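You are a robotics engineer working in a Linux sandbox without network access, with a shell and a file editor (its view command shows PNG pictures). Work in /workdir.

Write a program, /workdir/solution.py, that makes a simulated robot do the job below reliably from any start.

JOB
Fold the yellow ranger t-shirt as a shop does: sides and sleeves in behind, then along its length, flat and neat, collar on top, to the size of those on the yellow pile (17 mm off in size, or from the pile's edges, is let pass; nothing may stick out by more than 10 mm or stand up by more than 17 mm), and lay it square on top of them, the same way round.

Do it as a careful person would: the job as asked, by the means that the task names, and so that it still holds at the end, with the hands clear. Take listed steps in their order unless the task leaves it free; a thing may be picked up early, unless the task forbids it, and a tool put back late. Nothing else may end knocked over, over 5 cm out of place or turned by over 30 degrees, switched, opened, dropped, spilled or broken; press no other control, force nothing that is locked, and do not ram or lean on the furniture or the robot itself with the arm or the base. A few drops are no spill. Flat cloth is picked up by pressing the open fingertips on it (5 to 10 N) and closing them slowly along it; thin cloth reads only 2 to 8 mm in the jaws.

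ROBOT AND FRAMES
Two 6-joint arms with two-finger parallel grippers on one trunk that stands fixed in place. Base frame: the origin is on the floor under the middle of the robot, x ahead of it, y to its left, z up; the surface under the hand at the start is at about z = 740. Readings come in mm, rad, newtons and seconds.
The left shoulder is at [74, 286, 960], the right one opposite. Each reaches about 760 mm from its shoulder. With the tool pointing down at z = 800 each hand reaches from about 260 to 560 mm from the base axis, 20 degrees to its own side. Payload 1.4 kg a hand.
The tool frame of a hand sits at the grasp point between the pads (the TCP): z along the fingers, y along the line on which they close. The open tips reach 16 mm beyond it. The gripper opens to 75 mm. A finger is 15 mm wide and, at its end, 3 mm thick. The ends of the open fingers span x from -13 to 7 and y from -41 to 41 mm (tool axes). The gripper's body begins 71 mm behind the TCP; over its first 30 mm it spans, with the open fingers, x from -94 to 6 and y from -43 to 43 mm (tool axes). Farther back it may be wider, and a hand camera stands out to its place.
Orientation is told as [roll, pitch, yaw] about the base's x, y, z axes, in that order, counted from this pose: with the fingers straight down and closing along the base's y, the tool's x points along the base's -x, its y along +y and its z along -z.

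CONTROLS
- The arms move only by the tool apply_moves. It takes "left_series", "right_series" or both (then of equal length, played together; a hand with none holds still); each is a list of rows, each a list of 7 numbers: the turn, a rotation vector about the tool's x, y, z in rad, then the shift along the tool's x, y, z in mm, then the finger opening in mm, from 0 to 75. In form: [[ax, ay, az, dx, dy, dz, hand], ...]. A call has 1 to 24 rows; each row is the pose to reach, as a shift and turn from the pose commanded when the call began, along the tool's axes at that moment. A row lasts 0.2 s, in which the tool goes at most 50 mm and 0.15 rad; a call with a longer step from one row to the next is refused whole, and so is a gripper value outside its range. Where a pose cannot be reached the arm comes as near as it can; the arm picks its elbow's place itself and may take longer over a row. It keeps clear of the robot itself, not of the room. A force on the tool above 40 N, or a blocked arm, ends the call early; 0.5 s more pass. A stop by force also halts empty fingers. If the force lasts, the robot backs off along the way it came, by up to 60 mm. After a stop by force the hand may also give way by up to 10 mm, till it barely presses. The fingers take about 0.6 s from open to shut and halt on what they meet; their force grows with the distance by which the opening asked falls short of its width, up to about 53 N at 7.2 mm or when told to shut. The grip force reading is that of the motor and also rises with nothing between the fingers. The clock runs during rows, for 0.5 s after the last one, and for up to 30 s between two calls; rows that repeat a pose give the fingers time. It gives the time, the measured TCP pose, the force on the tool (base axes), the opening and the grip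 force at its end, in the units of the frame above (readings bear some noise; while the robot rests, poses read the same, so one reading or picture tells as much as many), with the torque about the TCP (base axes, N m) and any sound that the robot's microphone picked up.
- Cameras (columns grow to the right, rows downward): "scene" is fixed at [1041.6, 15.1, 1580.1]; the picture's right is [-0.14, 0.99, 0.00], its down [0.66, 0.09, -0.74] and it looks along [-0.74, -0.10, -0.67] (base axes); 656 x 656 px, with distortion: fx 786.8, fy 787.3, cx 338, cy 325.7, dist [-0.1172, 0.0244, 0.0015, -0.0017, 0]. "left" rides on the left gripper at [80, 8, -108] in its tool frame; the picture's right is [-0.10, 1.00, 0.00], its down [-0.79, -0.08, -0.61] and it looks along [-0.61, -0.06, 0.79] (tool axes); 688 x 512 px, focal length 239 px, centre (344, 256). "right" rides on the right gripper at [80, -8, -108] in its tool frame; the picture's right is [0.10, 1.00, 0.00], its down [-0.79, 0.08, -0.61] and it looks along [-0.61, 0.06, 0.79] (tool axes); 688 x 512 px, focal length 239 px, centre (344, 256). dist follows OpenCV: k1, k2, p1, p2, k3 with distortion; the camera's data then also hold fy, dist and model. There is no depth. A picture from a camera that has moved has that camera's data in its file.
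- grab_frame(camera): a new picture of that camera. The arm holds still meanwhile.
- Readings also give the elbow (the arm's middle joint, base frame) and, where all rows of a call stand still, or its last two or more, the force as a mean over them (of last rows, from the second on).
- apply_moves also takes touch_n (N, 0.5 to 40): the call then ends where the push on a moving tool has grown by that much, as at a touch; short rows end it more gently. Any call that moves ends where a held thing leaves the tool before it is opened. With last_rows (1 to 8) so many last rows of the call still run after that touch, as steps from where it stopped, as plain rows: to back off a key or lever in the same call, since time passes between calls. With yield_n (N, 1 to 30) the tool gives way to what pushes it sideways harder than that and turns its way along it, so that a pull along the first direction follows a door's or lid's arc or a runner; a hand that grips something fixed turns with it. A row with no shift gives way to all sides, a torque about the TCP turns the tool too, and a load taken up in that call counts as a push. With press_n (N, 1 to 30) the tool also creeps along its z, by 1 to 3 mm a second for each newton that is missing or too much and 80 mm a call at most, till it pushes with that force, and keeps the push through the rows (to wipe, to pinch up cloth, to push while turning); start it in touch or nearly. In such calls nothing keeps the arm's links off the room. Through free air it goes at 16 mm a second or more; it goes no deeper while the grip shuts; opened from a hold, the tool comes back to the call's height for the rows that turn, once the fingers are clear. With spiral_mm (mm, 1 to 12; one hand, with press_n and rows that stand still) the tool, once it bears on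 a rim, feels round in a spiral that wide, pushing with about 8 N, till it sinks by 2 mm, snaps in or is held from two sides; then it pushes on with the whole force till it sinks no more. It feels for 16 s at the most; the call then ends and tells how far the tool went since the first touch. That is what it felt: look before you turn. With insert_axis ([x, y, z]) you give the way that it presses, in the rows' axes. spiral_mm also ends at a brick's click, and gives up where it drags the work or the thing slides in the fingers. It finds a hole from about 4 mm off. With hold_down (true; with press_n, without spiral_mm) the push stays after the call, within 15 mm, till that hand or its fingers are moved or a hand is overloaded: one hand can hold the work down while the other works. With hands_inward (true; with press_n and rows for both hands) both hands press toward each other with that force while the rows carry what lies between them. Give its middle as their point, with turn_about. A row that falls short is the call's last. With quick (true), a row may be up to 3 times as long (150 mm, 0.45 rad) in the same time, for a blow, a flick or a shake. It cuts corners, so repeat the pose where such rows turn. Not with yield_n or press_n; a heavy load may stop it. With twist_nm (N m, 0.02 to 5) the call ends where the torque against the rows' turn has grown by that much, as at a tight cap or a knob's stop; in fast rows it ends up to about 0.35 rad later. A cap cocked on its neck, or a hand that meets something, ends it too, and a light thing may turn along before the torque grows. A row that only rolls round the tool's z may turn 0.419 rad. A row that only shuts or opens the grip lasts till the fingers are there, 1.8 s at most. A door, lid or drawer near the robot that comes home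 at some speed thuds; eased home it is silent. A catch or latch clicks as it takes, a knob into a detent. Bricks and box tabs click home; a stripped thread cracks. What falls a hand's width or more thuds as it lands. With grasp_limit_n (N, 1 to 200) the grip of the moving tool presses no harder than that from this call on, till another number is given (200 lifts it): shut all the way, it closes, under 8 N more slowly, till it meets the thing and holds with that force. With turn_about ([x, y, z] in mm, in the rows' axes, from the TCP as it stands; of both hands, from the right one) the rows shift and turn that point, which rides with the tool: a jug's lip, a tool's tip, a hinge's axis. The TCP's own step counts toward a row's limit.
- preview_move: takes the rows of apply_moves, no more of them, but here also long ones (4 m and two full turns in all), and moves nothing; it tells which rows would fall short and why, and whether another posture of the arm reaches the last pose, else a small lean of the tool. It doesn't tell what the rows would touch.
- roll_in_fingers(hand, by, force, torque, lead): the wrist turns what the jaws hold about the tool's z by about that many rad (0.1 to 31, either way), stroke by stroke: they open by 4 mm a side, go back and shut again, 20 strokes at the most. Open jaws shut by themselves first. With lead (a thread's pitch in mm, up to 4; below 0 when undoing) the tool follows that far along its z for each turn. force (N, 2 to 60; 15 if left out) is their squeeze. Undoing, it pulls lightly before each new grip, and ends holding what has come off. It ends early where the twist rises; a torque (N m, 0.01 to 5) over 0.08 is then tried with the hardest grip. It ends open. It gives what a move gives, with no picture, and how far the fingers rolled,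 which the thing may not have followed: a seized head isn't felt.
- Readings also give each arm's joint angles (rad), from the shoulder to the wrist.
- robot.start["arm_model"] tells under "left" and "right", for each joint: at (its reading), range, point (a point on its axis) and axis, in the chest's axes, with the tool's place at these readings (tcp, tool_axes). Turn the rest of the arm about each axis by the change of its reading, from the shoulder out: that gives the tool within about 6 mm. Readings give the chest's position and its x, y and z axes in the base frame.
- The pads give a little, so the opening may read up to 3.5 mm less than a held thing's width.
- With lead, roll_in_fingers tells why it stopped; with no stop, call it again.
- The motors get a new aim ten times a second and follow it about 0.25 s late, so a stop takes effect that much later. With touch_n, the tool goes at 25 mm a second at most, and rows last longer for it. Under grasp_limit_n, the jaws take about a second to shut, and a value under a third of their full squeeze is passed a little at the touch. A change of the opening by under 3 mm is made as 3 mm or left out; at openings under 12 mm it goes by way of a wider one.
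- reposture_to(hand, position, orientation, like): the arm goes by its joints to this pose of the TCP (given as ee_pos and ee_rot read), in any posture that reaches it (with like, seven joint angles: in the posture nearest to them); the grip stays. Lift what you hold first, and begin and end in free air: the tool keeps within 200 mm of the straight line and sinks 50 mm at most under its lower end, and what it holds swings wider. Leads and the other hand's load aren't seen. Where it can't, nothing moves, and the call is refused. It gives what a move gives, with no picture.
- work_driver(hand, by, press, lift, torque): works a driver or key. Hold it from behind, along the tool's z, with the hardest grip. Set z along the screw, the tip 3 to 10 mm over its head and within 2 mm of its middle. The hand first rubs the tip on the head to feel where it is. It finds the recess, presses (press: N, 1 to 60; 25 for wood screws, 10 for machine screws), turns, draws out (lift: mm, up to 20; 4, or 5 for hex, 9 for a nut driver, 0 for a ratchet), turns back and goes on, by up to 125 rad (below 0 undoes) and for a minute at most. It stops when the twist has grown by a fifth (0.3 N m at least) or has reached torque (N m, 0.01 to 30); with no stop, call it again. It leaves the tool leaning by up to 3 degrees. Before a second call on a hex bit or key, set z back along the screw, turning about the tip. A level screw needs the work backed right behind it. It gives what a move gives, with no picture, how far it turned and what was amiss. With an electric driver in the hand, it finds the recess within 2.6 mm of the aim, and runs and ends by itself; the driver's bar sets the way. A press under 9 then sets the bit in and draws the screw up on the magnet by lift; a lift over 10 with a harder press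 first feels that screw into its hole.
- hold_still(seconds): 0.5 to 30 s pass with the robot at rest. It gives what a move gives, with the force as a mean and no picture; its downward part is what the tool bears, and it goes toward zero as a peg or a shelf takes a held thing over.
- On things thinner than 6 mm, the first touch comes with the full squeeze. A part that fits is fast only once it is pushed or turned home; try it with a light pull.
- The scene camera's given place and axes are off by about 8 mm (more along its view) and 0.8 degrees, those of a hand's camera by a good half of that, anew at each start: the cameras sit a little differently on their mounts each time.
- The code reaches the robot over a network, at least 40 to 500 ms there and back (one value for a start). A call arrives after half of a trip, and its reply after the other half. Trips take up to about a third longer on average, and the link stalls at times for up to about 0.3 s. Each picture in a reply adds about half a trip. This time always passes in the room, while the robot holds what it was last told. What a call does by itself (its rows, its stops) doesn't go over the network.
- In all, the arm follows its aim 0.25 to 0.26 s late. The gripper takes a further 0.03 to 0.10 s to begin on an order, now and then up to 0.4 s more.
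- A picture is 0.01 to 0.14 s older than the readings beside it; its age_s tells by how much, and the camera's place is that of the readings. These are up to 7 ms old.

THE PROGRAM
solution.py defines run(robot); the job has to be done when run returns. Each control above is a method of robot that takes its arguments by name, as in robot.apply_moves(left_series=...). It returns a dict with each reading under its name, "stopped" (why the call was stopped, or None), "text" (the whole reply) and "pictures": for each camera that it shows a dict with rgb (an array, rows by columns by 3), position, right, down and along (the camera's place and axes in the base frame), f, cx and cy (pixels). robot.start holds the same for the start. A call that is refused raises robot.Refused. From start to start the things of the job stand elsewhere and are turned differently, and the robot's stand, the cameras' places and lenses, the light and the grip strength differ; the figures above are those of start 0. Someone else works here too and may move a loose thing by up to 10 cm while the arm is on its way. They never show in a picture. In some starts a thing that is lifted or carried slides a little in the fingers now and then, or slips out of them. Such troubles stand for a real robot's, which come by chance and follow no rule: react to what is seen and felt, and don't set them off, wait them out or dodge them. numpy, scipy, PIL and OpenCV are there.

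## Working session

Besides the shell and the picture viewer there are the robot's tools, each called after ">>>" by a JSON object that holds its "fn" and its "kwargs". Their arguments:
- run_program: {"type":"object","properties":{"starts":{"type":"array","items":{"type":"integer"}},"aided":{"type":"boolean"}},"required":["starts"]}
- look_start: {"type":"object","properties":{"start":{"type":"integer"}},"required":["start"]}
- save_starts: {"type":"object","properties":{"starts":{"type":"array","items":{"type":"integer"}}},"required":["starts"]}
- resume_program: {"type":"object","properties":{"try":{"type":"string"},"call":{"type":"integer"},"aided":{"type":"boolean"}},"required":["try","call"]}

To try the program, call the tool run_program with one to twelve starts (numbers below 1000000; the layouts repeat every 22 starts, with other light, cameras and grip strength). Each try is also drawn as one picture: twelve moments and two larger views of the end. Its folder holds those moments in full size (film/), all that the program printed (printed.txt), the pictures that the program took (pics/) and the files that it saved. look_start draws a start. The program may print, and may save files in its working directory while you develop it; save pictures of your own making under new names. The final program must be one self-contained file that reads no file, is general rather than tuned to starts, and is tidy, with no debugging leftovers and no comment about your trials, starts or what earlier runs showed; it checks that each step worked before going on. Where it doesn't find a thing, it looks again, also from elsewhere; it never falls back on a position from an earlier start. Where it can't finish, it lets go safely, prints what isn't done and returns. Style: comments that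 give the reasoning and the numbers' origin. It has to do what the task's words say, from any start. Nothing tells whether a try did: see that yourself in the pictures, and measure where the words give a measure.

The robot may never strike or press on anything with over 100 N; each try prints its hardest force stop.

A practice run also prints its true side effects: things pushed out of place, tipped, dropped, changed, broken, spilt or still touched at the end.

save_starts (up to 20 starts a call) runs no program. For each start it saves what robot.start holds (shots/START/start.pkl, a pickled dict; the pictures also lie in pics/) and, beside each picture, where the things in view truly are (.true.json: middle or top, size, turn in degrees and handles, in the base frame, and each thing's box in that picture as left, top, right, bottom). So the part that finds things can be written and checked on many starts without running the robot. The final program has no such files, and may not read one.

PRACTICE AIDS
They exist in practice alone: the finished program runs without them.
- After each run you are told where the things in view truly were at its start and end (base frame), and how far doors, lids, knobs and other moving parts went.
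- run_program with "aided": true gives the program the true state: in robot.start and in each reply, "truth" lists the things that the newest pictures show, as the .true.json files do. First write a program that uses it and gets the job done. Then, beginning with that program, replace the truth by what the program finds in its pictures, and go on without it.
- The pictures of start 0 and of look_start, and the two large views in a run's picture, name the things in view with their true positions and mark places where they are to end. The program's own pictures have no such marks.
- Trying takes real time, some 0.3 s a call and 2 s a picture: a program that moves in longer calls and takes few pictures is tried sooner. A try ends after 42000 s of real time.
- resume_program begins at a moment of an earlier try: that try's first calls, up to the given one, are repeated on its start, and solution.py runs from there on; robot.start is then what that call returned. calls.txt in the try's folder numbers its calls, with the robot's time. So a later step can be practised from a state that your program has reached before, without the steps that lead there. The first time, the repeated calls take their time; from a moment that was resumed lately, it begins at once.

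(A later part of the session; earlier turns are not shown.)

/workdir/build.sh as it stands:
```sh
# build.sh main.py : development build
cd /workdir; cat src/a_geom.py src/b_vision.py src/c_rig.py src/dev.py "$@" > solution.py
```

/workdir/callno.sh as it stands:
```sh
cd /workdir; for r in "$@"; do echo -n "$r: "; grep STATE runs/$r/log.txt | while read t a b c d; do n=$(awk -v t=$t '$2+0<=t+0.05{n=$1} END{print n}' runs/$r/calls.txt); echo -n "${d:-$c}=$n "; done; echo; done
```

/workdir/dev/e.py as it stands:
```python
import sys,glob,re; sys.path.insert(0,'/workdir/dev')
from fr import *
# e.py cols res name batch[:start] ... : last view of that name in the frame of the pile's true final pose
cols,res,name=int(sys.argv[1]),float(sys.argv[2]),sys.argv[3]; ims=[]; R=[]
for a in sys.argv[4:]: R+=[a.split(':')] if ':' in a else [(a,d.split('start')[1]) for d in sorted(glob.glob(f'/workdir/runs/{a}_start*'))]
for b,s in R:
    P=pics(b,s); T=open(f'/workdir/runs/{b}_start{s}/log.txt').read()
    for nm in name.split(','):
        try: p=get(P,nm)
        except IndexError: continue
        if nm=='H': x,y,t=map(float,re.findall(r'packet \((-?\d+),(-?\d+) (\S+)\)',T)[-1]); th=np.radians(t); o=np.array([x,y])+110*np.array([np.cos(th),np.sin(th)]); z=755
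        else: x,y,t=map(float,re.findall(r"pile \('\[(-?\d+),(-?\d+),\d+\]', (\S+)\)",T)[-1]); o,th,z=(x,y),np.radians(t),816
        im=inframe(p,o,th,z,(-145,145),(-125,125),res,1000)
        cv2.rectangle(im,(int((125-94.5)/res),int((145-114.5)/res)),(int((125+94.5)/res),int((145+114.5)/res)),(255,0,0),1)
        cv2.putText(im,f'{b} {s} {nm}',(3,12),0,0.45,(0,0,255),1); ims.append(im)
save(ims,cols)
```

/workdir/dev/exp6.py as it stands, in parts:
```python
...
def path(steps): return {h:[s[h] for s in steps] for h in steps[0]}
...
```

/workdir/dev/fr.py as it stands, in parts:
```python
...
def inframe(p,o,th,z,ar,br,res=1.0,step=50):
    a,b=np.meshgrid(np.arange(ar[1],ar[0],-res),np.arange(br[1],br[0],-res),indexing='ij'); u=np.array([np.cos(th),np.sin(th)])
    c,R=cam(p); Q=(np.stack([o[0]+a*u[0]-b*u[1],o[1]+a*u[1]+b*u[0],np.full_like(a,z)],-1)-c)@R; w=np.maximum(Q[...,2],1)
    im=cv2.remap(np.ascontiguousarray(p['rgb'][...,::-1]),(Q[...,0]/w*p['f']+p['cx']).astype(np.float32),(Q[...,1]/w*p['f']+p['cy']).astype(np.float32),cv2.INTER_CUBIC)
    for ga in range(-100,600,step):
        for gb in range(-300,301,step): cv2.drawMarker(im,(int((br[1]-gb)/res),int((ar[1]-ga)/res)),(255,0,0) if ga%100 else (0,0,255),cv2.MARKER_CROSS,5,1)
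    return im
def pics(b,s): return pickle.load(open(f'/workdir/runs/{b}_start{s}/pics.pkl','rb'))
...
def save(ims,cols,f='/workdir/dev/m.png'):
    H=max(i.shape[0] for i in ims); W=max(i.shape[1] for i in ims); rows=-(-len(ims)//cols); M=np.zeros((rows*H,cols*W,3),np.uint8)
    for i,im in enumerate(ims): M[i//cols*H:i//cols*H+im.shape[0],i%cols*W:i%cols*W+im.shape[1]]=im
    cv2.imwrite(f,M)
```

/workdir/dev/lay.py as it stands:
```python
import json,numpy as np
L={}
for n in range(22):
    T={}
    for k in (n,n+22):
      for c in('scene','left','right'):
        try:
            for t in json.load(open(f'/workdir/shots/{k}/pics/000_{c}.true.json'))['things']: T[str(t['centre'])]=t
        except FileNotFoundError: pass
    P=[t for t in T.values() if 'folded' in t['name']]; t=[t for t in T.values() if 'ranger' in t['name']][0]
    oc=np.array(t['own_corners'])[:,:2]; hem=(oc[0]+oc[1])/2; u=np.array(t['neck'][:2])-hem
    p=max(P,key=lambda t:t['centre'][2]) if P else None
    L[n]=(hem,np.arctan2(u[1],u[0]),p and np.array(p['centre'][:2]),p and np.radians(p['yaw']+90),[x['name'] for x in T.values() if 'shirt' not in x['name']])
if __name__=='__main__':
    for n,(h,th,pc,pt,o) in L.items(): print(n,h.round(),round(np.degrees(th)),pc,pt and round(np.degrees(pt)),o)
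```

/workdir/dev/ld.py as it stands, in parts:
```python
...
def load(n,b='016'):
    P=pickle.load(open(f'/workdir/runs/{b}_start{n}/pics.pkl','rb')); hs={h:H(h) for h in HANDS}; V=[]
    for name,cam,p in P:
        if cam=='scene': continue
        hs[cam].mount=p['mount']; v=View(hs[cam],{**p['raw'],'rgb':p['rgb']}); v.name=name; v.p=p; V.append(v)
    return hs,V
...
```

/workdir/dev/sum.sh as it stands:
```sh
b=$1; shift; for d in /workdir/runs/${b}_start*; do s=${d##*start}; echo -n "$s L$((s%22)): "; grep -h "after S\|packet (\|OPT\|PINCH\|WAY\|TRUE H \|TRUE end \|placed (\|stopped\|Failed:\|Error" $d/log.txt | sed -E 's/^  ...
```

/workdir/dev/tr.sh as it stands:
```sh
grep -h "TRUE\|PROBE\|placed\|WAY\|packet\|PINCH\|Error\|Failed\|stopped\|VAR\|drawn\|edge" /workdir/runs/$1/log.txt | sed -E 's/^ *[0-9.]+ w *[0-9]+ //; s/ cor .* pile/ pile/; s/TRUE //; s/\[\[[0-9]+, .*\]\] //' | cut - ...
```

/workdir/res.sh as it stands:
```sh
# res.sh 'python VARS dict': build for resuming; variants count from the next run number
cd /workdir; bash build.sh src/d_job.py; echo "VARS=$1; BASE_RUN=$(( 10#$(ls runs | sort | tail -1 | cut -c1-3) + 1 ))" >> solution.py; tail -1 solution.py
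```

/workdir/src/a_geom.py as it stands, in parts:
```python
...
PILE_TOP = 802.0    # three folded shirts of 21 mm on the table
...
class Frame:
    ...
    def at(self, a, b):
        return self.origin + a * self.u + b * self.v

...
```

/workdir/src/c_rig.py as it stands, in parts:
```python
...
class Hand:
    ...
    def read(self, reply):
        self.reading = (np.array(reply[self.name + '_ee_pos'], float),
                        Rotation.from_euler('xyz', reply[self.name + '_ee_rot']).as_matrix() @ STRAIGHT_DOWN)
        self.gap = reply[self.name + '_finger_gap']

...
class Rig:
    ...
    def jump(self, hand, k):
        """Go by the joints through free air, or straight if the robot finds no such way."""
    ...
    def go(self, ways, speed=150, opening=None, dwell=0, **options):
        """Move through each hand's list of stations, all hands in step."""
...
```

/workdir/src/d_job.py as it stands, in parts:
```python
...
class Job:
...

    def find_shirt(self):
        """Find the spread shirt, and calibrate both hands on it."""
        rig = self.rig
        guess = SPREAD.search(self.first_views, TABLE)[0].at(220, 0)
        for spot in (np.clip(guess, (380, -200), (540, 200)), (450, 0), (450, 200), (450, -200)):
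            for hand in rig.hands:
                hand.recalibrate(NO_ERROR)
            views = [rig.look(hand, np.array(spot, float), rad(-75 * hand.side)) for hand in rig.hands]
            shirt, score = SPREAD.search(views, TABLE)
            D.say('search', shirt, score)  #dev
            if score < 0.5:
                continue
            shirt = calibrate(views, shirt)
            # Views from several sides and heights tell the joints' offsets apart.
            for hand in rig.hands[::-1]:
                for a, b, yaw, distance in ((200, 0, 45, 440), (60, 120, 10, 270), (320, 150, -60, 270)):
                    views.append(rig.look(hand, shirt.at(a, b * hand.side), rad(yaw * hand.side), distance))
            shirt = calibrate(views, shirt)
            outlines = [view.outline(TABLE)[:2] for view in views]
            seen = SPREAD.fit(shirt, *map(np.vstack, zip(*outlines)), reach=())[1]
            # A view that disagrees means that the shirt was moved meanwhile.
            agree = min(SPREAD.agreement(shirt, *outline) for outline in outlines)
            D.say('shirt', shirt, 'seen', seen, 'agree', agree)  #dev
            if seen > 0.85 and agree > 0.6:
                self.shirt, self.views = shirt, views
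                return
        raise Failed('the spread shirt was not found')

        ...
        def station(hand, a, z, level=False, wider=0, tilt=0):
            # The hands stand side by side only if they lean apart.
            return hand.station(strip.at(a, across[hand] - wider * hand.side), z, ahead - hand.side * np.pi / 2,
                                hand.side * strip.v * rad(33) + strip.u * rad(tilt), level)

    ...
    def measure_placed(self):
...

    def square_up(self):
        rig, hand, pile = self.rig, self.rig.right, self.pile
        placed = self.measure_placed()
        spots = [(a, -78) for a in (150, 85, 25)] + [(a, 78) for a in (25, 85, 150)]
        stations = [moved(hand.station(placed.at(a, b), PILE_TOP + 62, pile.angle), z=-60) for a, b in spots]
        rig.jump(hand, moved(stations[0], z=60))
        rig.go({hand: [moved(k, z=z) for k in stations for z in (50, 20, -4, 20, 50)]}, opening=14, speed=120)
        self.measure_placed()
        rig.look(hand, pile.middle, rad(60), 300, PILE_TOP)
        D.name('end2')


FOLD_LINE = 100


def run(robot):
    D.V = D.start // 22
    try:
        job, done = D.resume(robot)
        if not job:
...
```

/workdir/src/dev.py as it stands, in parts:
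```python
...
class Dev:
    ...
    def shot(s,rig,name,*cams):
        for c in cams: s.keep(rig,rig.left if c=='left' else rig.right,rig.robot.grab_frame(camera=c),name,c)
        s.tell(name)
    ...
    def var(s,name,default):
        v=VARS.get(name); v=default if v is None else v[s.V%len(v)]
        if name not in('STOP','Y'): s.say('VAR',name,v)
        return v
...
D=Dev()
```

View /workdir/dev/m.png

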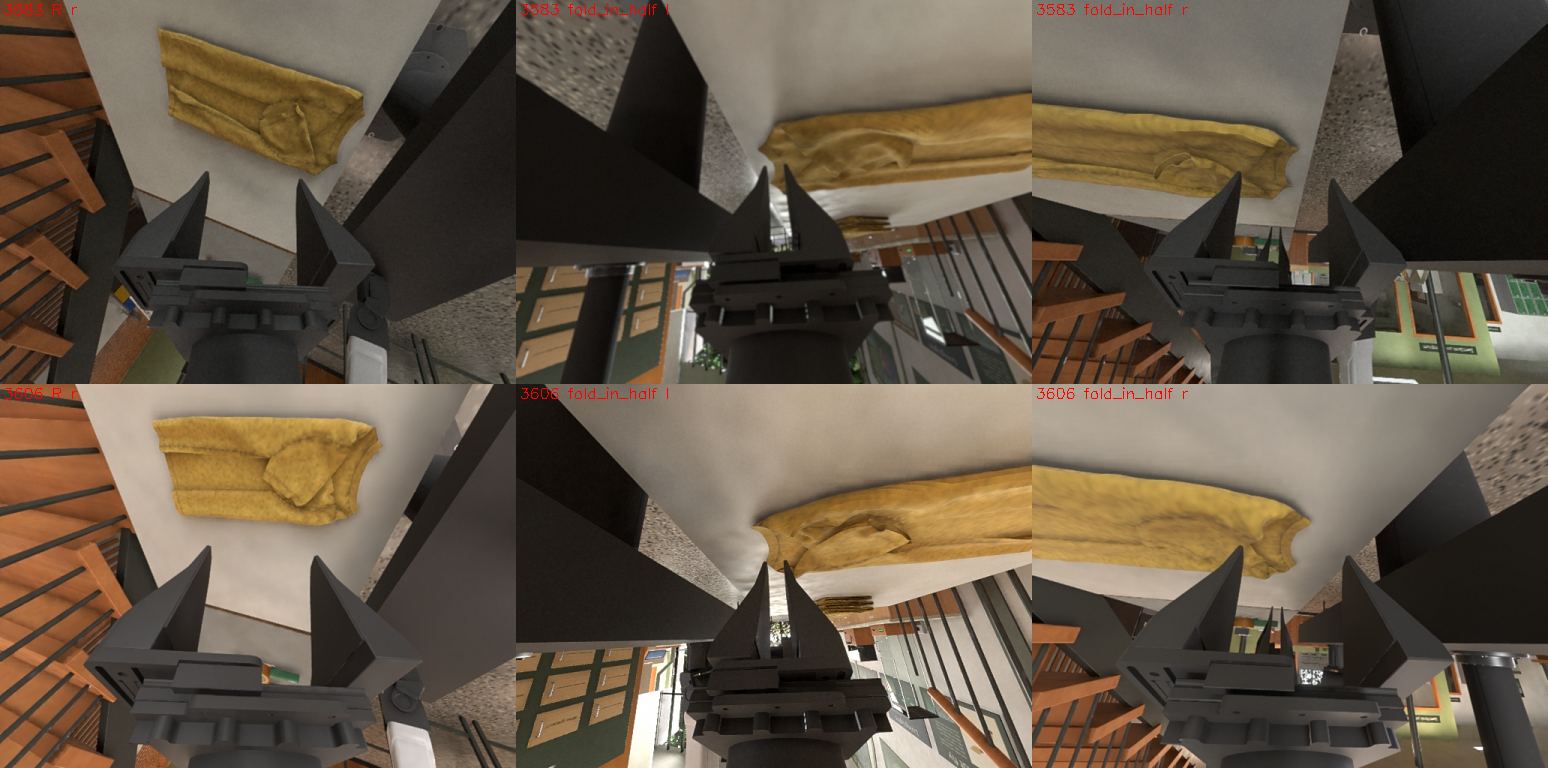

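```bash
cd /workdir; python - <<'E'
import pickle,cv2,numpy as np
ims=[cv2.resize(cv2.imread('start0/pics/000_scene.png'),(516,384))]
for s in (3608,3639,3653,3701,3814):
    P=pickle.load(open(f'runs/024_start{s}/pics.pkl','rb'))
    p=[p for n,c,p in P if n=='down'][0]; im=cv2.resize(p['rgb'][...,::-1],(516,384),interpolation=cv2.INTER_AREA); cv2.putText(im,str(s),(3,14),0,.5,(0,0,255)); ims.append(im)
cv2.imwrite('dev/m.png',np.vstack([np.hstack(ims[:3]),np.hstack(ims[3:])]))
E
python dev/lay.py | head -30; bash dev/sum.sh 024 | cut -c1-330
```

```text
0 [ 200. -104.] 5 [ 354. -588.] -30 []
1 [268. -91.] 12 [ 363. -487.] 29 []
2 [182. -16.] -6 [ 347. -488.] -25 []
3 [212.  91.] -8 [ 442. -307.] 18 []
4 [190. -96.] 1 [ 298. -412.] -2 []
5 [224.  20.] -12 [ 331. -508.] 15 []
6 [175.  -6.] 2 [ 380. -442.] -23 []
7 [ 295. -111.] 15 [ 412. -484.] -12 []
8 [262.  22.] 7 [ 352. -470.] 5 []
9 [267.  45.] -17 None None []
10 [312. -70.] -10 [ 392. -473.] -15 []
11 [289.  31.] 16 [ 376. -345.] -11 []
12 [198. 123.] -3 [ 441. -367.] -5 []
13 [269. -32.] 11 [ 450. -385.] -1 []
14 [310.  50.] 11 [ 400. -286.] 6 []
15 [ 186. -146.] 3 [ 389. -618.] 19 []
16 [252.  86.] 10 [ 401. -419.] -6 []
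17 [222.  24.] -4 [ 420. -480.] 13 []
18 [220. -58.] 16 [ 343. -402.] 11 []
19 [310. -32.] -5 [ 500. -491.] -32 []
20 [ 283. -216.] 26 [ 494. -552.] -13 []
21 [183.  62.] 3 [ 362. -335.] -9 []
3583 L19: l4.6;r4.0;S [101.  85.] tip [331. 251.];l3.0;r3.0;l0.0;r3.6;l0.0;l0.0;l0.0;<run_path>.Failed: the fingers got no hold of the cloth;

3606 L20: r0.0;r2.7;l4.6;S [94. 92.] tip [333. 254.];r2.3;l3.0;l0.8;r2.3;l0.0;l0.0;l0.0;<run_path>.Failed: the fingers got no hold of the cloth;

3608 L0: r3.9;l3.9;S [82. 88.] tip [336. 253.];r3.8;l2.3;l3.1;r2.9;pk 3.4 202 x 195;H top 782.0 hd 4.6 p-30.0);OPT [40.  0. 45.] 0.08;stopped in row 2 (right hand): the fo;r7.5;WAY 200 0.01 turn 34.0;end top 838.0 hd 41.9 p-46.0);pl 222 x 191 off [101. -18.] -12.2;end top 836.0 hd 43.9 p-46.0);pl 224 x 192 off [100. -18.] -11.7;

3639 L9: l3.8;r4.0;S [97. 79.] tip [327. 242.];l2.9;r3.5;l2.2;r2.6;pk -6.9 208 x 191;H top 780.0 hd -2.5 p-22.0);OPT [40.  0. 45.] 0.12;r8.2;WAY 200 0.01 turn 36.0;end top 840.0 hd -38.6 p-44.0);pl 241 x 187 off [109. -18.] -12.2;end top 840.0 hd -35.0 p-44.0);pl 240 x 188 off [109. -18.] -11.2;

3653 L1: r4.0;l3.2;S [97. 90.] tip [332. 253.];r2.5;l2.2;l3.1;r3.8;pk 2.0 212 x 198;H top 780.0 hd 7.2 p29.0);OPT [10.  0. 45.] 0.01;stopped in row 2 (right hand): the fo;r7.0;WAY 200 0.31 turn -1.0;end top 832.0 hd 39.3 p29.0);pl 211 x 195 off [99. 15.] 8.5;end top 832.0 hd 39.4 p29.0);pl 211 x 196 off [100.  15.] 8.1;

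3689 L15: r4.0;l4.4;S [85. 88.] tip [338. 252.];r2.3;l3.0;l3.1;r3.1;pk 5.1 213 x 192;H top 779.0 hd 7.9 p19.0);OPT [ 0. 15. 45.] 0.0;r8.0;WAY 200 0.03 turn 8.0;end top 839.0 hd 28.6 p19.0);pl 203 x 198 off [102.   5.] 11.1;end top 837.0 hd 28.5 p19.0);pl 203 x 196 off [104.   7.] 9.7;

3701 L5: l4.0;r3.4;S [97. 80.] tip [334. 255.];l2.7;r3.0;l3.0;r3.4;pk -9.1 210 x 207;H top 776.0 hd -3.9 p15.0);OPT [30.  0. 35.] 0.06;r6.7;WAY 200 0.17 turn 7.0;end top 834.0 hd 20.4 p15.0);pl 212 x 201 off [103.   5.] 8.2;end top 832.0 hd 20.4 p15.0);pl 213 x 201 off [103.   5.] 6.9;

3735 L17: l3.1;r4.1;S [98. 80.] tip [328. 249.];l3.1;r2.7;l0.7;r2.4;l3.4;pk -5.9 210 x 197;H top 775.0 hd -2.4 p13.0);OPT [30.  0. 45.] 0.04;stopped in row 2 (right hand): the fo;r7.5;WAY 200 0.04 turn 13.0;end top 836.0 hd 15.6 p11.0);pl 210 x 194 off [101.  -0.] 3.2;end top 829.0 hd 16.1 p11.0);pl 211 x 194 off [100.   0.] 3.1

3743 L3: l2.8;r3.1;S [98. 80.] tip [335. 256.];l2.8;r2.4;l2.1;r2.8;pk -8.0 208 x 207;H top 780.0 hd -5.6 p18.0);OPT [40.  0. 45.] 0.05;r7.0;WAY 200 0.1 turn 9.0;end top 837.0 hd 24.3 p17.0);pl 201 x 204 off [97.  0.] 7.5;end top 833.0 hd 25.2 p17.0);<run_path>.Failed: the cloth does not show four edges;

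3773 L11: r3.6;l3.9;S [95. 89.] tip [335. 254.];r2.8;l3.2;l3.4;r3.4;pk 4.7 207 x 204;H top 781.0 hd 7.1 p-11.0);OPT [40. 15. 45.] 0.03;r7.5;WAY 200 0.03 turn 22.0;end top 835.0 hd -11.6 p-17.0);pl 221 x 198 off [108. -12.] -1.3;end top 833.0 hd -12.7 p-17.0);pl 218 x 199 off [108. -13.] -1.7;

3802 L18: r3.7;l4.1;S [93. 84.] tip [335. 254.];r2.4;l3.4;l1.7;r2.4;pk 5.6 212 x 201;H top 793.0 hd 7.8 p11.0);OPT [20.  0. 45.] 0.08;stopped in row 2 (right hand): the fo;r7.8;WAY 200 0.47 turn 6.0;end top 838.0 hd 10.9 p12.0);pl 207 x 204 off [94.  9.] -0.3;end top 834.0 hd 10.5 p12.0);pl 209 x 203 off [93.  9.] -0.5;

3814 L8: r3.8;l3.2;S [101.  80.] tip [336. 252.];r2.7;l3.0;l3.0;r3.2;pk -1.9 210 x 204;H top 786.0 hd -0.4 p5.0);OPT [40.  0. 45.] -0.0;r7.8;WAY 200 0.05 turn 13.0;end top 842.0 hd 4.3 p5.0);pl 208 x 208 off [107.  -5.] 0.6;end top 838.0 hd 4.2 p5.0);pl 206 x 207 off [107.  -5.] -0.0;
```

View /workdir/dev/m.png

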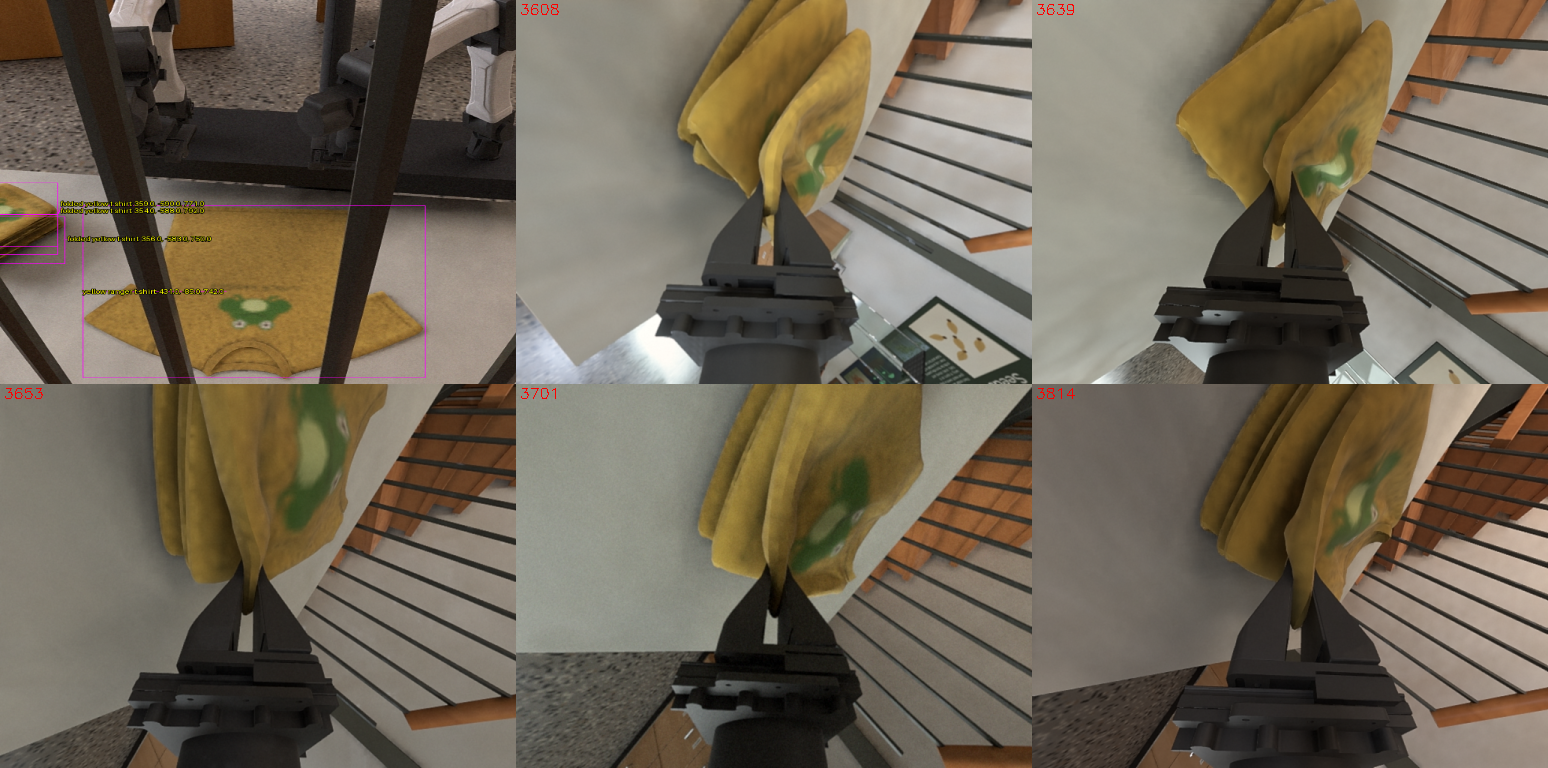

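```bash
cd /workdir; bash dev/sum.sh 020 | sed -E 's/: .*;pk/: pk/' | cut -c1-260; ls runs | cut -c1-3 | uniq -c | tail -8 | tr '\n' ';'; cat dev/fr.py; grep -h "TRUE end\|TRUE down\|TRUE under" runs/024_start3653/log.txt | cut -c1-260; python - <<'E'
import pickle
P=pickle.load(open('/workdir/runs/024_start3653/pics.pkl','rb'))
print([t for t in P[-1][2]['truth']][:3])
E
```

```text
3316 L16: pk 5.0 208 x 202;H top 784.0 c [448,-54,752] own neck [561,-29,748] p-6.0);OPT [40.  0. 45.] 0.1;stopped in row 2 (right hand): the fo;stopped in row 2 (right hand): the fo;r7.7;end top 849.0 c [393,-379,806] own neck [477,-406,804] p-6.0);

3343 L21: pk -10.3 200 x 197;H top 785.0 c [496,39,752] own neck [589,36,755] p-9.0);OPT [40.  0. 45.] 0.19;stopped in row 2 (right hand): the fo;stopped in row 2 (right hand): the fo;stopped in row 3 (right hand): the fo;stopped in row 2 (right hand): the fo;

3354 L10: pk -14.4 203 x 200;H top 781.0 c [473,44,753] own neck [558,14,773] p-15.0);OPT [20. 15. 45.] -0.04;stopped in row 2 (right hand): the fo;stopped in row 2 (right hand): the fo;r3.7;end top 856.0 c [405,-473,823] own neck [492,-488,822] p-15.0);

3380 L14: pk 0.7 204 x 210;H top 777.0 c [473,60,752] own neck [574,68,748] p6.0);OPT [40.  0. 45.] 0.22;stopped in row 2 (right hand): the fo;stopped in row 2 (right hand): the fo;r7.8;end top 846.0 c [394,-249,807] own neck [476,-233,809] p6.0);

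3395 L7: pk 5.9 206 x 202;H top 780.0 c [491,-42,752] own neck [590,-17,747] p-12.0);OPT [40.  0. 45.] 0.41;stopped in row 2 (right hand): the fo;stopped in row 2 (right hand): the fo;r6.3;end top 840.0 c [430,-468,813] own neck [533,-484,809] p-12.0);

3429 L19: pk -6.7 207 x 199;H top 778.0 c [455,38,753] own neck [566,30,746] p-32.0);OPT [40.  0. 45.] 0.05;stopped in row 2 (right hand): the fo;stopped in row 2 (right hand): the fo;stopped in row 2 (right hand): the fo;stopped in row 2 (right hand): the fo;

3438 L6: pk -8.6 204 x 205;H top 780.0 c [470,43,752] own neck [567,22,747] p-23.0);OPT [40.  0. 45.] 0.09;stopped in row 2 (right hand): the fo;stopped in row 2 (right hand): the fo;r6.8;end top 850.0 c [384,-418,812] own neck [460,-460,812] p-23.0);

3456 L2: pk 1.3 205 x 199;H top 776.0 c [479,-40,752] own neck [585,-22,748] p-25.0);OPT [40.  0. 45.] 0.18;stopped in row 2 (right hand): the fo;r7.6;end top 836.0 c [350,-490,813] own neck [446,-536,809] p-27.0);

3488 L12: pk -7.1 201 x 207;H top 777.0 c [467,37,752] own neck [568,19,745] p-5.0);OPT [20. 15. 45.] 0.09;stopped in row 2 (right hand): the fo;r3.7;end top 869.0 c [457,-360,825] own neck [556,-356,854] p-5.0);

3502 L4: pk 3.2 201 x 205;H top 782.0 c [500,-37,751] own neck [604,-19,748] p-2.0);OPT [40.  0. 45.] 0.33;stopped in row 2 (right hand): the fo;stopped in row 2 (right hand): the fo;r8.3;end top 841.0 c [299,-378,804] own neck [391,-387,817] p-2.0);

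3528 L8: r3.8;l4.3;S [98. 88.] tip [332. 255.];r2.9;l3.4;stopped (left hand): the arm was bloc;l3.4;

3555 L13: pk 3.5 207 x 198;H top 777.0 c [470,-57,752] own neck [574,-46,748] p-1.0);OPT [40.  0. 45.] 0.2;stopped in row 2 (right hand): the fo;stopped in row 2 (right hand): the fo;r7.3;end top 837.0 c [449,-357,804] own neck [543,-382,804] p-1.0);

      1 017;     12 018;      6 019;     12 020;      1 021;      1 022;      1 023;     12 024;import sys,pickle,numpy as np,cv2
sys.path.insert(0,'/workdir/dev')
def cam(p):
    u,_,vt=np.linalg.svd(np.array([p['right'],p['down'],p['along']]).T); return np.array(p['position']),u@vt
def inframe(p,o,th,z,ar,br,res=1.0,step=50):
    a,b=np.meshgrid(np.arange(ar[1],ar[0],-res),np.arange(br[1],br[0],-res),indexing='ij'); u=np.array([np.cos(th),np.sin(th)])
    c,R=cam(p); Q=(np.stack([o[0]+a*u[0]-b*u[1],o[1]+a*u[1]+b*u[0],np.full_like(a,z)],-1)-c)@R; w=np.maximum(Q[...,2],1)
    im=cv2.remap(np.ascontiguousarray(p['rgb'][...,::-1]),(Q[...,0]/w*p['f']+p['cx']).astype(np.float32),(Q[...,1]/w*p['f']+p['cy']).astype(np.float32),cv2.INTER_CUBIC)
    for ga in range(-100,600,step):
        for gb in range(-300,301,step): cv2.drawMarker(im,(int((br[1]-gb)/res),int((ar[1]-ga)/res)),(255,0,0) if ga%100 else (0,0,255),cv2.MARKER_CROSS,5,1)
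    return im
def pics(b,s): return pickle.load(open(f'/workdir/runs/{b}_start{s}/pics.pkl','rb'))
def get(P,n,c='right',i=-1): return [p for name,cc,p in P if name==n and cc==c][i]
def save(ims,cols,f='/workdir/dev/m.png'):
    H=max(i.shape[0] for i in ims); W=max(i.shape[1] for i in ims); rows=-(-len(ims)//cols); M=np.zeros((rows*H,cols*W,3),np.uint8)
    for i,im in enumerate(ims): M[i//cols*H:i//cols*H+im.shape[0],i%cols*W:i%cols*W+im.shape[1]]=im
    cv2.imwrite(f,M)
161.7 w1365 TRUE under top 780.0 c [462,-37,753] own [[552,6,748],[548,-73,750],[471,-37,745],[486,-84,759]] neck [571,-28,745] hd 8.7 cor [[387,-140],[579,-104],[545,73],[360,55]] pile ('[363,-487,792]', 29.0)
171.1 w1615 TRUE down top 845.0 c [336,-481,813] own [[380,-384,812],[434,-450,812],[342,-472,807],[381,-511,820]] neck [421,-411,805] hd 39.7 cor [[329,-611],[476,-488],[359,-349],[200,-469]] pile ('[363,-487,792]', 29.0)
178.2 w1677 TRUE end top 832.0 c [336,-482,812] own [[380,-384,812],[435,-449,812],[342,-472,807],[382,-510,820]] neck [421,-411,805] hd 39.3 cor [[324,-618],[476,-488],[359,-348],[200,-469]] pile ('[363,-487,792]', 29.0)
193.4 w1766 TRUE end top 832.0 c [336,-482,812] own [[380,-384,812],[435,-449,812],[342,-472,807],[382,-510,819]] neck [421,-411,805] hd 39.4 cor [[324,-618],[476,-487],[359,-348],[198,-469]] pile ('[363,-487,792]', 29.0)
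195.0 w1768 TRUE end2 top 832.0 c [336,-482,812] own [[380,-384,812],[435,-449,812],[342,-472,807],[382,-510,819]] neck [421,-411,805] hd 39.4 cor [[324,-618],[476,-487],[359,-348],[198,-469]] pile ('[363,-487,792]', 29.0)
[{'name': 'yellow ranger t-shirt', 'centre': [336.0, -482.0, 812.0], 'corners': [[324.0, -618.0, 809.0], [476.0, -487.0, 819.0], [359.0, -348.0, 800.0], [198.0, -469.0, 803.0]], 'top_z': 832.0, 'own_corners': [[380.0, -384.0, 812.0], [435.0, -449.0, 812.0], [342.0, -472.0, 807.0], [382.0, -510.0, 819.0]], 'lies_open': 0.29, 'neck': [421.0, -411.0, 805.0]}, {'name': 'folded yellow t-shirt', 'centre': [363.0, -487.0, 792.0], 'size': [189.0, 229.0, 21.0], 'yaw': -61.0, 'tilt': 0, 'foot_top_z': [782.0, 802.0]}, {'name': 'folded yellow t-shirt', 'centre': [372.0, -488.0, 771.0], 'size': [189.0, 229.0, 21.0], 'yaw': -60.0, 'tilt': 0, 'foot_top_z': [758.0, 783.0]}]
```

```bash
cd /workdir; cp src/d_job.py src/d_job_024.py; python - <<'E'
s=open('src/d_job.py').read()
a=s.index("    def square_up(self):"); b=s.index("FOLD_LINE = 100")
s=s[:a]+'''    def square_up(self):
        rig, hand, pile = self.rig, self.rig.right, self.pile
        placed = self.measure_placed()
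        for a, b, da, db, dist, z, op in D.var('P', []):
            # push at (a, b) of the placed packet in direction (da, db)
            d = pile.u * da + pile.v * db
            yaw = pile.angle + (0 if da else -np.pi / 2)
            xy = placed.at(a, b) - d * 22
            st = lambda s, z: hand.station(xy + d * s, z, yaw, level=True)
            rig.jump(hand, st(0, PILE_TOP + 70))
            rig.go({hand: [st(0, PILE_TOP + z)]}, opening=op, dwell=1)
            D.shot(rig, 'before', 'right')
            rig.go({hand: [st(15 + dist, PILE_TOP + z)]}, speed=50)
            D.shot(rig, 'pushed', 'right')
            rig.go({hand: [st(0, PILE_TOP + z), st(0, PILE_TOP + 70)]})
            self.measure_placed()


'''+s[b:]
open('src/d_job.py','w').write(s)
E
bash callno.sh 024_start3653 024_start3583 024_start3606 024_start3608; bash res.sh "{'P':[[(160,98,0,-1,35,2,60),(0,0,1,0,20,2,70)]]}"
```

```text
024_start3653: turn_over=21 fold_second_side=39 swing_round=60 fold_in_half=71 lay_on_pile=91 square_up=116 
024_start3583: turn_over=22 fold_second_side=40 swing_round=61 fold_in_half=72 
024_start3606: turn_over=21 fold_second_side=46 swing_round=67 fold_in_half=78 
024_start3608: turn_over=21 fold_second_side=39 swing_round=60 fold_in_half=71 lay_on_pile=91 square_up=116 
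VARS={'P':[[(160,98,0,-1,35,2,60),(0,0,1,0,20,2,70)]]}; BASE_RUN=25
```

>>> {"fn": "resume_program", "kwargs": {"try": "024_start3653", "call": 116, "aided": true}}

```text
start 3653: the program ran to its end; ended at 200 s after 21 calls; force stops 0; side effects: none; picture: runs/025_start3653/film.png
truly, at the start (base frame, mm): yellow ranger t-shirt middle [494.0, -44.0, 742.0], its own corners (two of the hem, then the upper outer ends) [[234.0, 72.0, 742.0], [301.0, -254.0, 742.0], [657.0, -268.0, 743.0], [555.0, 226.0, 743.0]], the middle of its top edge [693.0, -3.0, 742.0], 100% lying open; folded yellow t-shirt middle [363.0, -487.0, 792.0], turned -61.0 degrees; folded yellow t-shirt middle [372.0, -488.0, 771.0], turned -60.0 degrees; folded yellow t-shirt middle [365.0, -487.0, 750.0], turned -62.0 degrees
truly, at the end (base frame, mm): yellow ranger t-shirt middle [338.0, -485.0, 812.0], its own corners (two of the hem, then the upper outer ends) [[383.0, -389.0, 811.0], [437.0, -457.0, 812.0], [343.0, -476.0, 807.0], [382.0, -515.0, 819.0]], the middle of its top edge [426.0, -419.0, 806.0], 27% lying open; folded yellow t-shirt middle [363.0, -492.0, 792.0], turned -63.0 degrees; folded yellow t-shirt middle [372.0, -488.0, 771.0], turned -60.0 degrees; folded yellow t-shirt middle [365.0, -487.0, 750.0], turned -62.0 degrees
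```

```bash
cd /workdir; grep -h "TRUE\|placed (\|square_up |" runs/025_start3653/log.txt | sed -E 's/^ *[0-9.]+ w *[0-9]+ //; s/ cor .* pile/ pile/' | cut -c1-190; python - <<'E'
import sys; sys.path.insert(0,'dev')
from fr import *
P=pics('025','3653'); ims=[]
for n,c,p in P:
    if n=='end':
        im=inframe(p,(363,-487),np.radians(29),816,(-150,150),(-135,135),0.7,1000); cv2.rectangle(im,(int((135-94.5)/.7),int((150-114.5)/.7)),(int((135+94.5)/.7),int((150+114.5)/.7)),(255,0,0),1); ims.append(im)
    if n=='pushed': ims.append(cv2.resize(p['rgb'][:430,150:540,::-1].copy(),None,fx=1,fy=1))
save(ims,5)
E
```

```text
TRUE end top 832.0 c [336,-482,812] own [[380,-384,812],[435,-449,812],[342,-472,807],[382,-510,820]] neck [421,-411,805] hd 39.3 pile ('[363,-487,792]', 29.0)
placed (263,-546 37.4) 211 x 195 off [100.  15.] 8.4
run/square_up | r 322,-353,808 e 2,-1,4 F -2,0,2 g 59.9  
TRUE before top 832.0 c [336,-482,812] own [[380,-384,812],[435,-449,812],[342,-472,807],[382,-510,820]] neck [421,-411,805] hd 39.3 pile ('[363,-487,792]', 29.0)
run/square_up | r 340,-392,805 e -4,3,1 F -4,2,2 g 59.9  
TRUE pushed top 837.0 c [337,-487,813] own [[383,-395,813],[436,-457,812],[343,-477,807],[381,-516,820]] neck [424,-419,806] hd 38.6 pile ('[363,-492,792]', 27.0)
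run/square_up | r 317,-351,868 e -3,0,-4 F 3,-1,-2 g 59.9  
TRUE end top 833.0 c [336,-487,812] own [[382,-390,811],[436,-457,812],[343,-477,807],[381,-516,820]] neck [425,-419,806] hd 38.8 pile ('[363,-492,792]', 27.0)
placed (261,-549 36.0) 212 x 195 off [97. 11.] 7.0
run/square_up | r 243,-559,810 e -1,-2,6 F 0,-1,2 g 70.0  
TRUE before top 833.0 c [336,-487,812] own [[382,-390,811],[436,-457,812],[343,-477,807],[381,-516,820]] neck [425,-419,806] hd 39.1 pile ('[363,-492,792]', 27.0)
run/square_up | r 270,-541,807 e -4,-1,3 F -6,2,1 g 69.8  
TRUE pushed top 836.0 c [340,-485,813] own [[383,-389,811],[437,-457,812],[343,-476,807],[383,-516,819]] neck [426,-419,806] hd 36.9 pile ('[363,-492,792]', 27.0)
run/square_up | r 240,-554,868 e -4,2,-4 F 0,0,-3 g 70.0  
TRUE end top 833.0 c [338,-485,812] own [[383,-389,811],[437,-457,812],[343,-476,807],[382,-515,819]] neck [426,-419,806] hd 37.0 pile ('[363,-492,792]', 27.0)
placed (266,-546 34.7) 207 x 194 off [101.   9.] 5.7
```

View /workdir/dev/m.png

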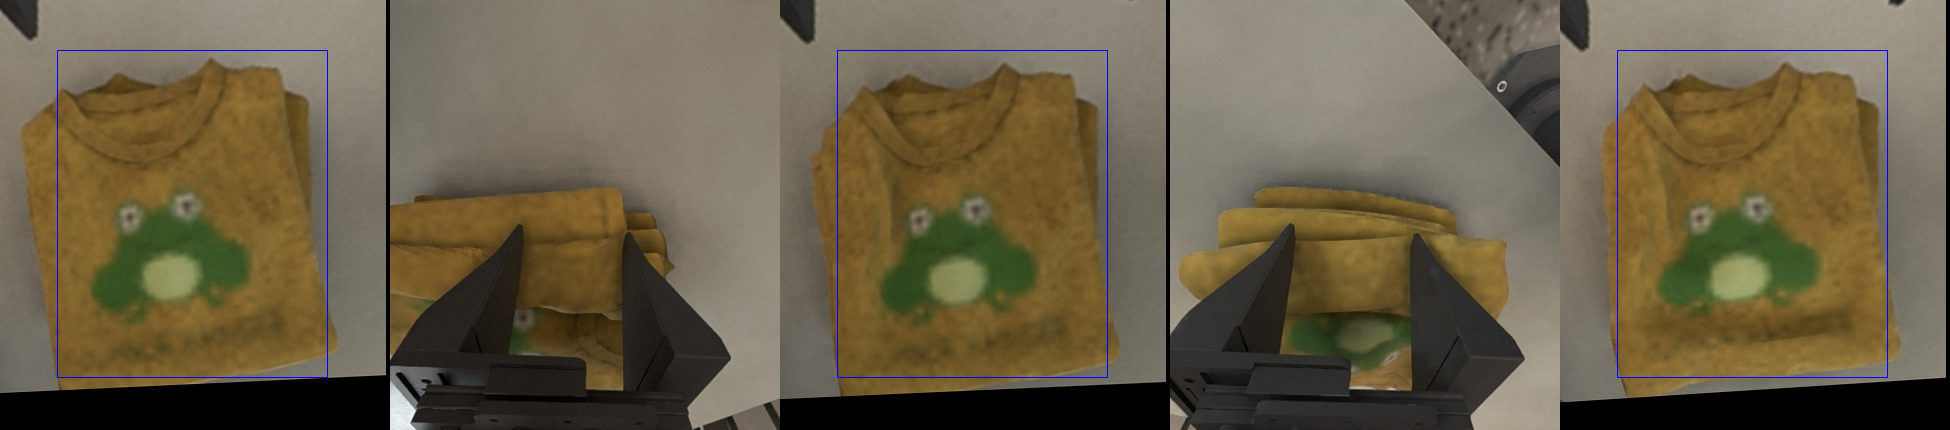

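```bash
cd /workdir; cp src/d_job_024.py src/d_job.py; for s in 3316 3380 3395 3438 3456 3502 3555; do grep -h "VAR T\|WAY" runs/020_start$s/log.txt | sed -E 's/^ *[0-9.]+ w *[0-9]+ //; s/\[\[.*\]\]//' | tr '\n' ' '; echo; done; python dev/e.py 7 1.1 H 020:3316 020:3380 020:3395 020:3438 020:3456 020:3502 020:3555; cp dev/m.png dev/m1.png; python dev/e.py 7 1.1 end 020:3316 020:3380 020:3395 020:3438 020:3456 020:3502 020:3555; python -c "
import cv2,numpy as np
cv2.imwrite('dev/m.png',np.vstack([cv2.imread('dev/m1.png'),cv2.imread('dev/m.png')]))"
```

```text
(no output)
```

View /workdir/dev/m.png

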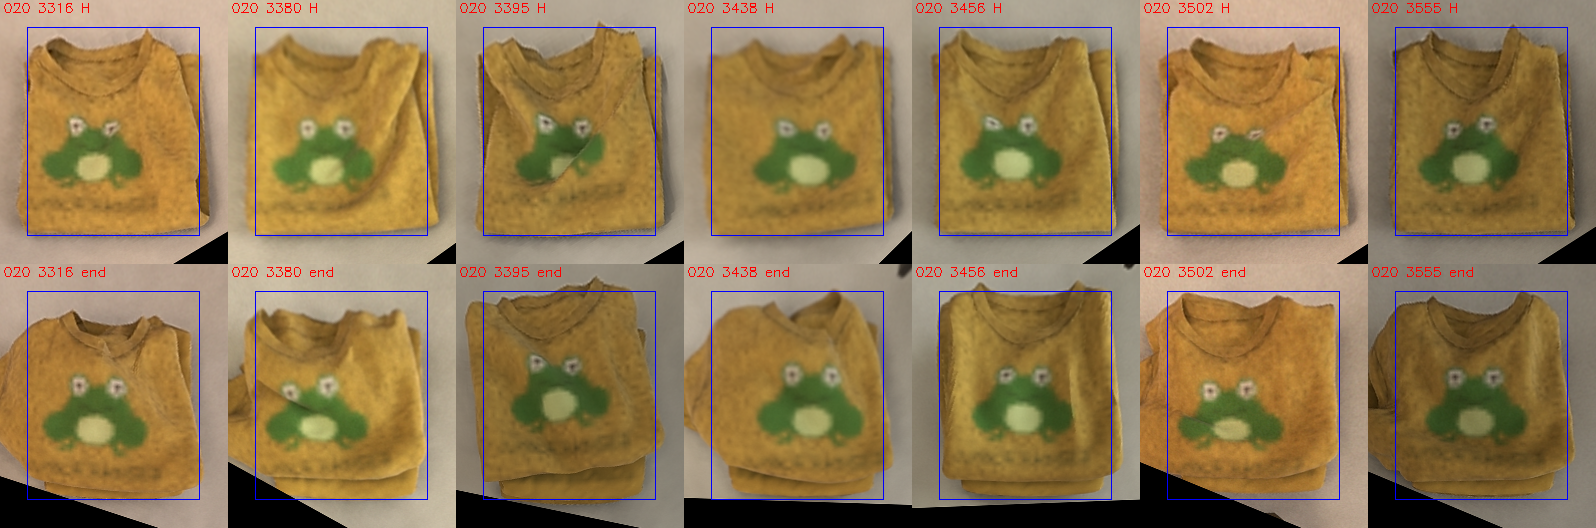

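```bash
cd /workdir; ls runs/024_start3583/film | tr '\n' ' '; python - <<'E'
import cv2,glob,numpy as np
ims=[]
for s in (3583,3606):
    F=sorted(glob.glob(f'runs/024_start{s}/film/*'))
    for f in F[-2:]:
        im=cv2.imread(f); print(f,im.shape); ims.append(cv2.resize(im,(640,int(640*im.shape[0]/im.shape[1]))))
H=max(i.shape[0] for i in ims); ims=[np.vstack([i,np.zeros((H-i.shape[0],640,3),np.uint8)]) for i in ims]
cv2.imwrite('dev/m.png',np.vstack([np.hstack(ims[:2]),np.hstack(ims[2:])]))
E
grep -A30 'PINCH left op 40 gap 0.8' runs/024_start3606/log.txt | grep 'pinch |' | cut -c1-100 | head -12
```

```text
00_0s.png 01_12s.png 02_24s.png 03_39s.png 04_59s.png 05_70s.png 06_82s.png 07_93s.png 08_104s.png 09_117s.png 10_131s.png 11_143s.png runs/024_start3583/film/10_131s.png (400, 640, 3)
runs/024_start3583/film/11_143s.png (400, 640, 3)
runs/024_start3606/film/10_169s.png (400, 640, 3)
runs/024_start3606/film/11_181s.png (400, 640, 3)
155.7 w1270 pinch_up/pinch | l 270,10,765 e 2,-4,9 F 1,-1,3 g 42.9  
156.8 w1280 pinch_up/pinch | l 267,14,750 e 0,-4,7 F 2,0,2 g 42.9  
158.3 w1299 pinch_up/pinch | l 269,14,744 e 2,-4,1 F -1,0,5 g 42.6  
160.3 w1330 pinch_up/pinch | l 291,9,743 e 3,-9,1 F -3,1,8 g 0.0  
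161.6 w1347 pinch_up/pinch | l 282,14,756 e -7,11,-22 F 0,1,-4 g 0.0  
164.5 w1393 pinch_up/pinch | l 270,11,764 e 1,-3,8 F 1,0,3 g 46.0  
165.6 w1407 pinch_up/pinch | l 268,14,750 e 0,-3,7 F -1,2,4 g 46.0  
167.1 w1429 pinch_up/pinch | l 270,14,743 e 2,-3,0 F -2,0,4 g 46.0  
169.3 w1467 pinch_up/pinch | l 292,10,743 e 2,-7,0 F -4,2,9 g 1.5  
171.1 w1503 pinch_up/pinch | l 284,13,756 e -7,10,-23 F 0,0,-3 g 0.0  
173.8 w1550 pinch_up/pinch | l 270,10,764 e 2,-4,8 F 3,-1,1 g 49.0  
174.9 w1563 pinch_up/pinch | l 267,13,750 e 0,-4,7 F 3,-2,1 g 49.0  
```

View /workdir/dev/m.png

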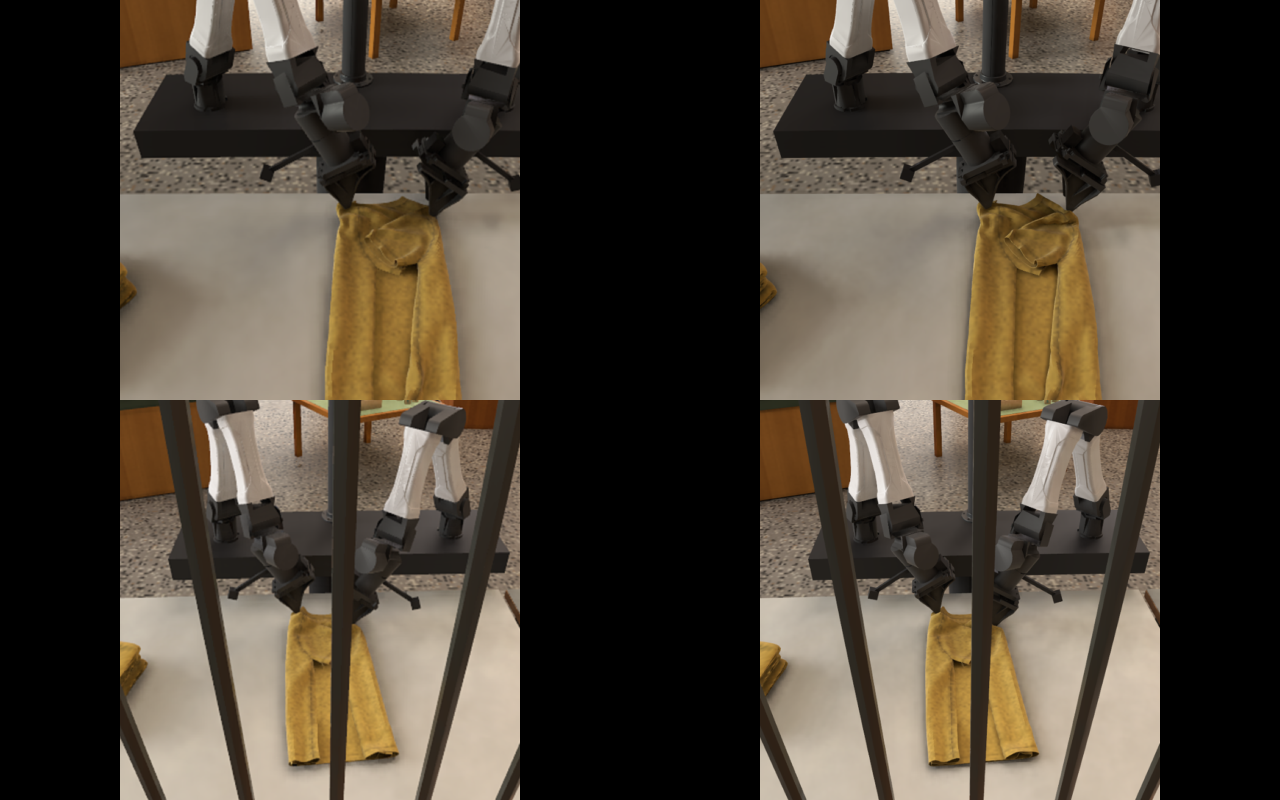

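```bash
cd /workdir; python - <<'E'
import sys,glob; sys.path.insert(0,'dev')
from fr import *
seen={}
for d in sorted(glob.glob('runs/0[12]*_start*'))[::-1]:
    b,s=d[5:8],int(d.split('start')[1])
    if s%22 in seen: continue
    try: P=pics(b,s)
    except Exception: continue
    V=[p for n,c,p in P if n=='find_shirt']
    if len(V)>=8: seen[s%22]=(b,s,V)
ims=[]
for L in sorted(seen):
    b,s,V=seen[L]
    im=inframe(V[5],(0,0),0,740,(0,1000),(-350,450),4,1000)
    for x in (100,200,300,800,900): cv2.line(im,(0,(1000-x)//4),(200,(1000-x)//4),(255,0,0),1)
    cv2.putText(im,str(L),(3,12),0,0.5,(0,0,255),1); ims.append(im)
save(ims,8)
E
```

```text
(no output)
```

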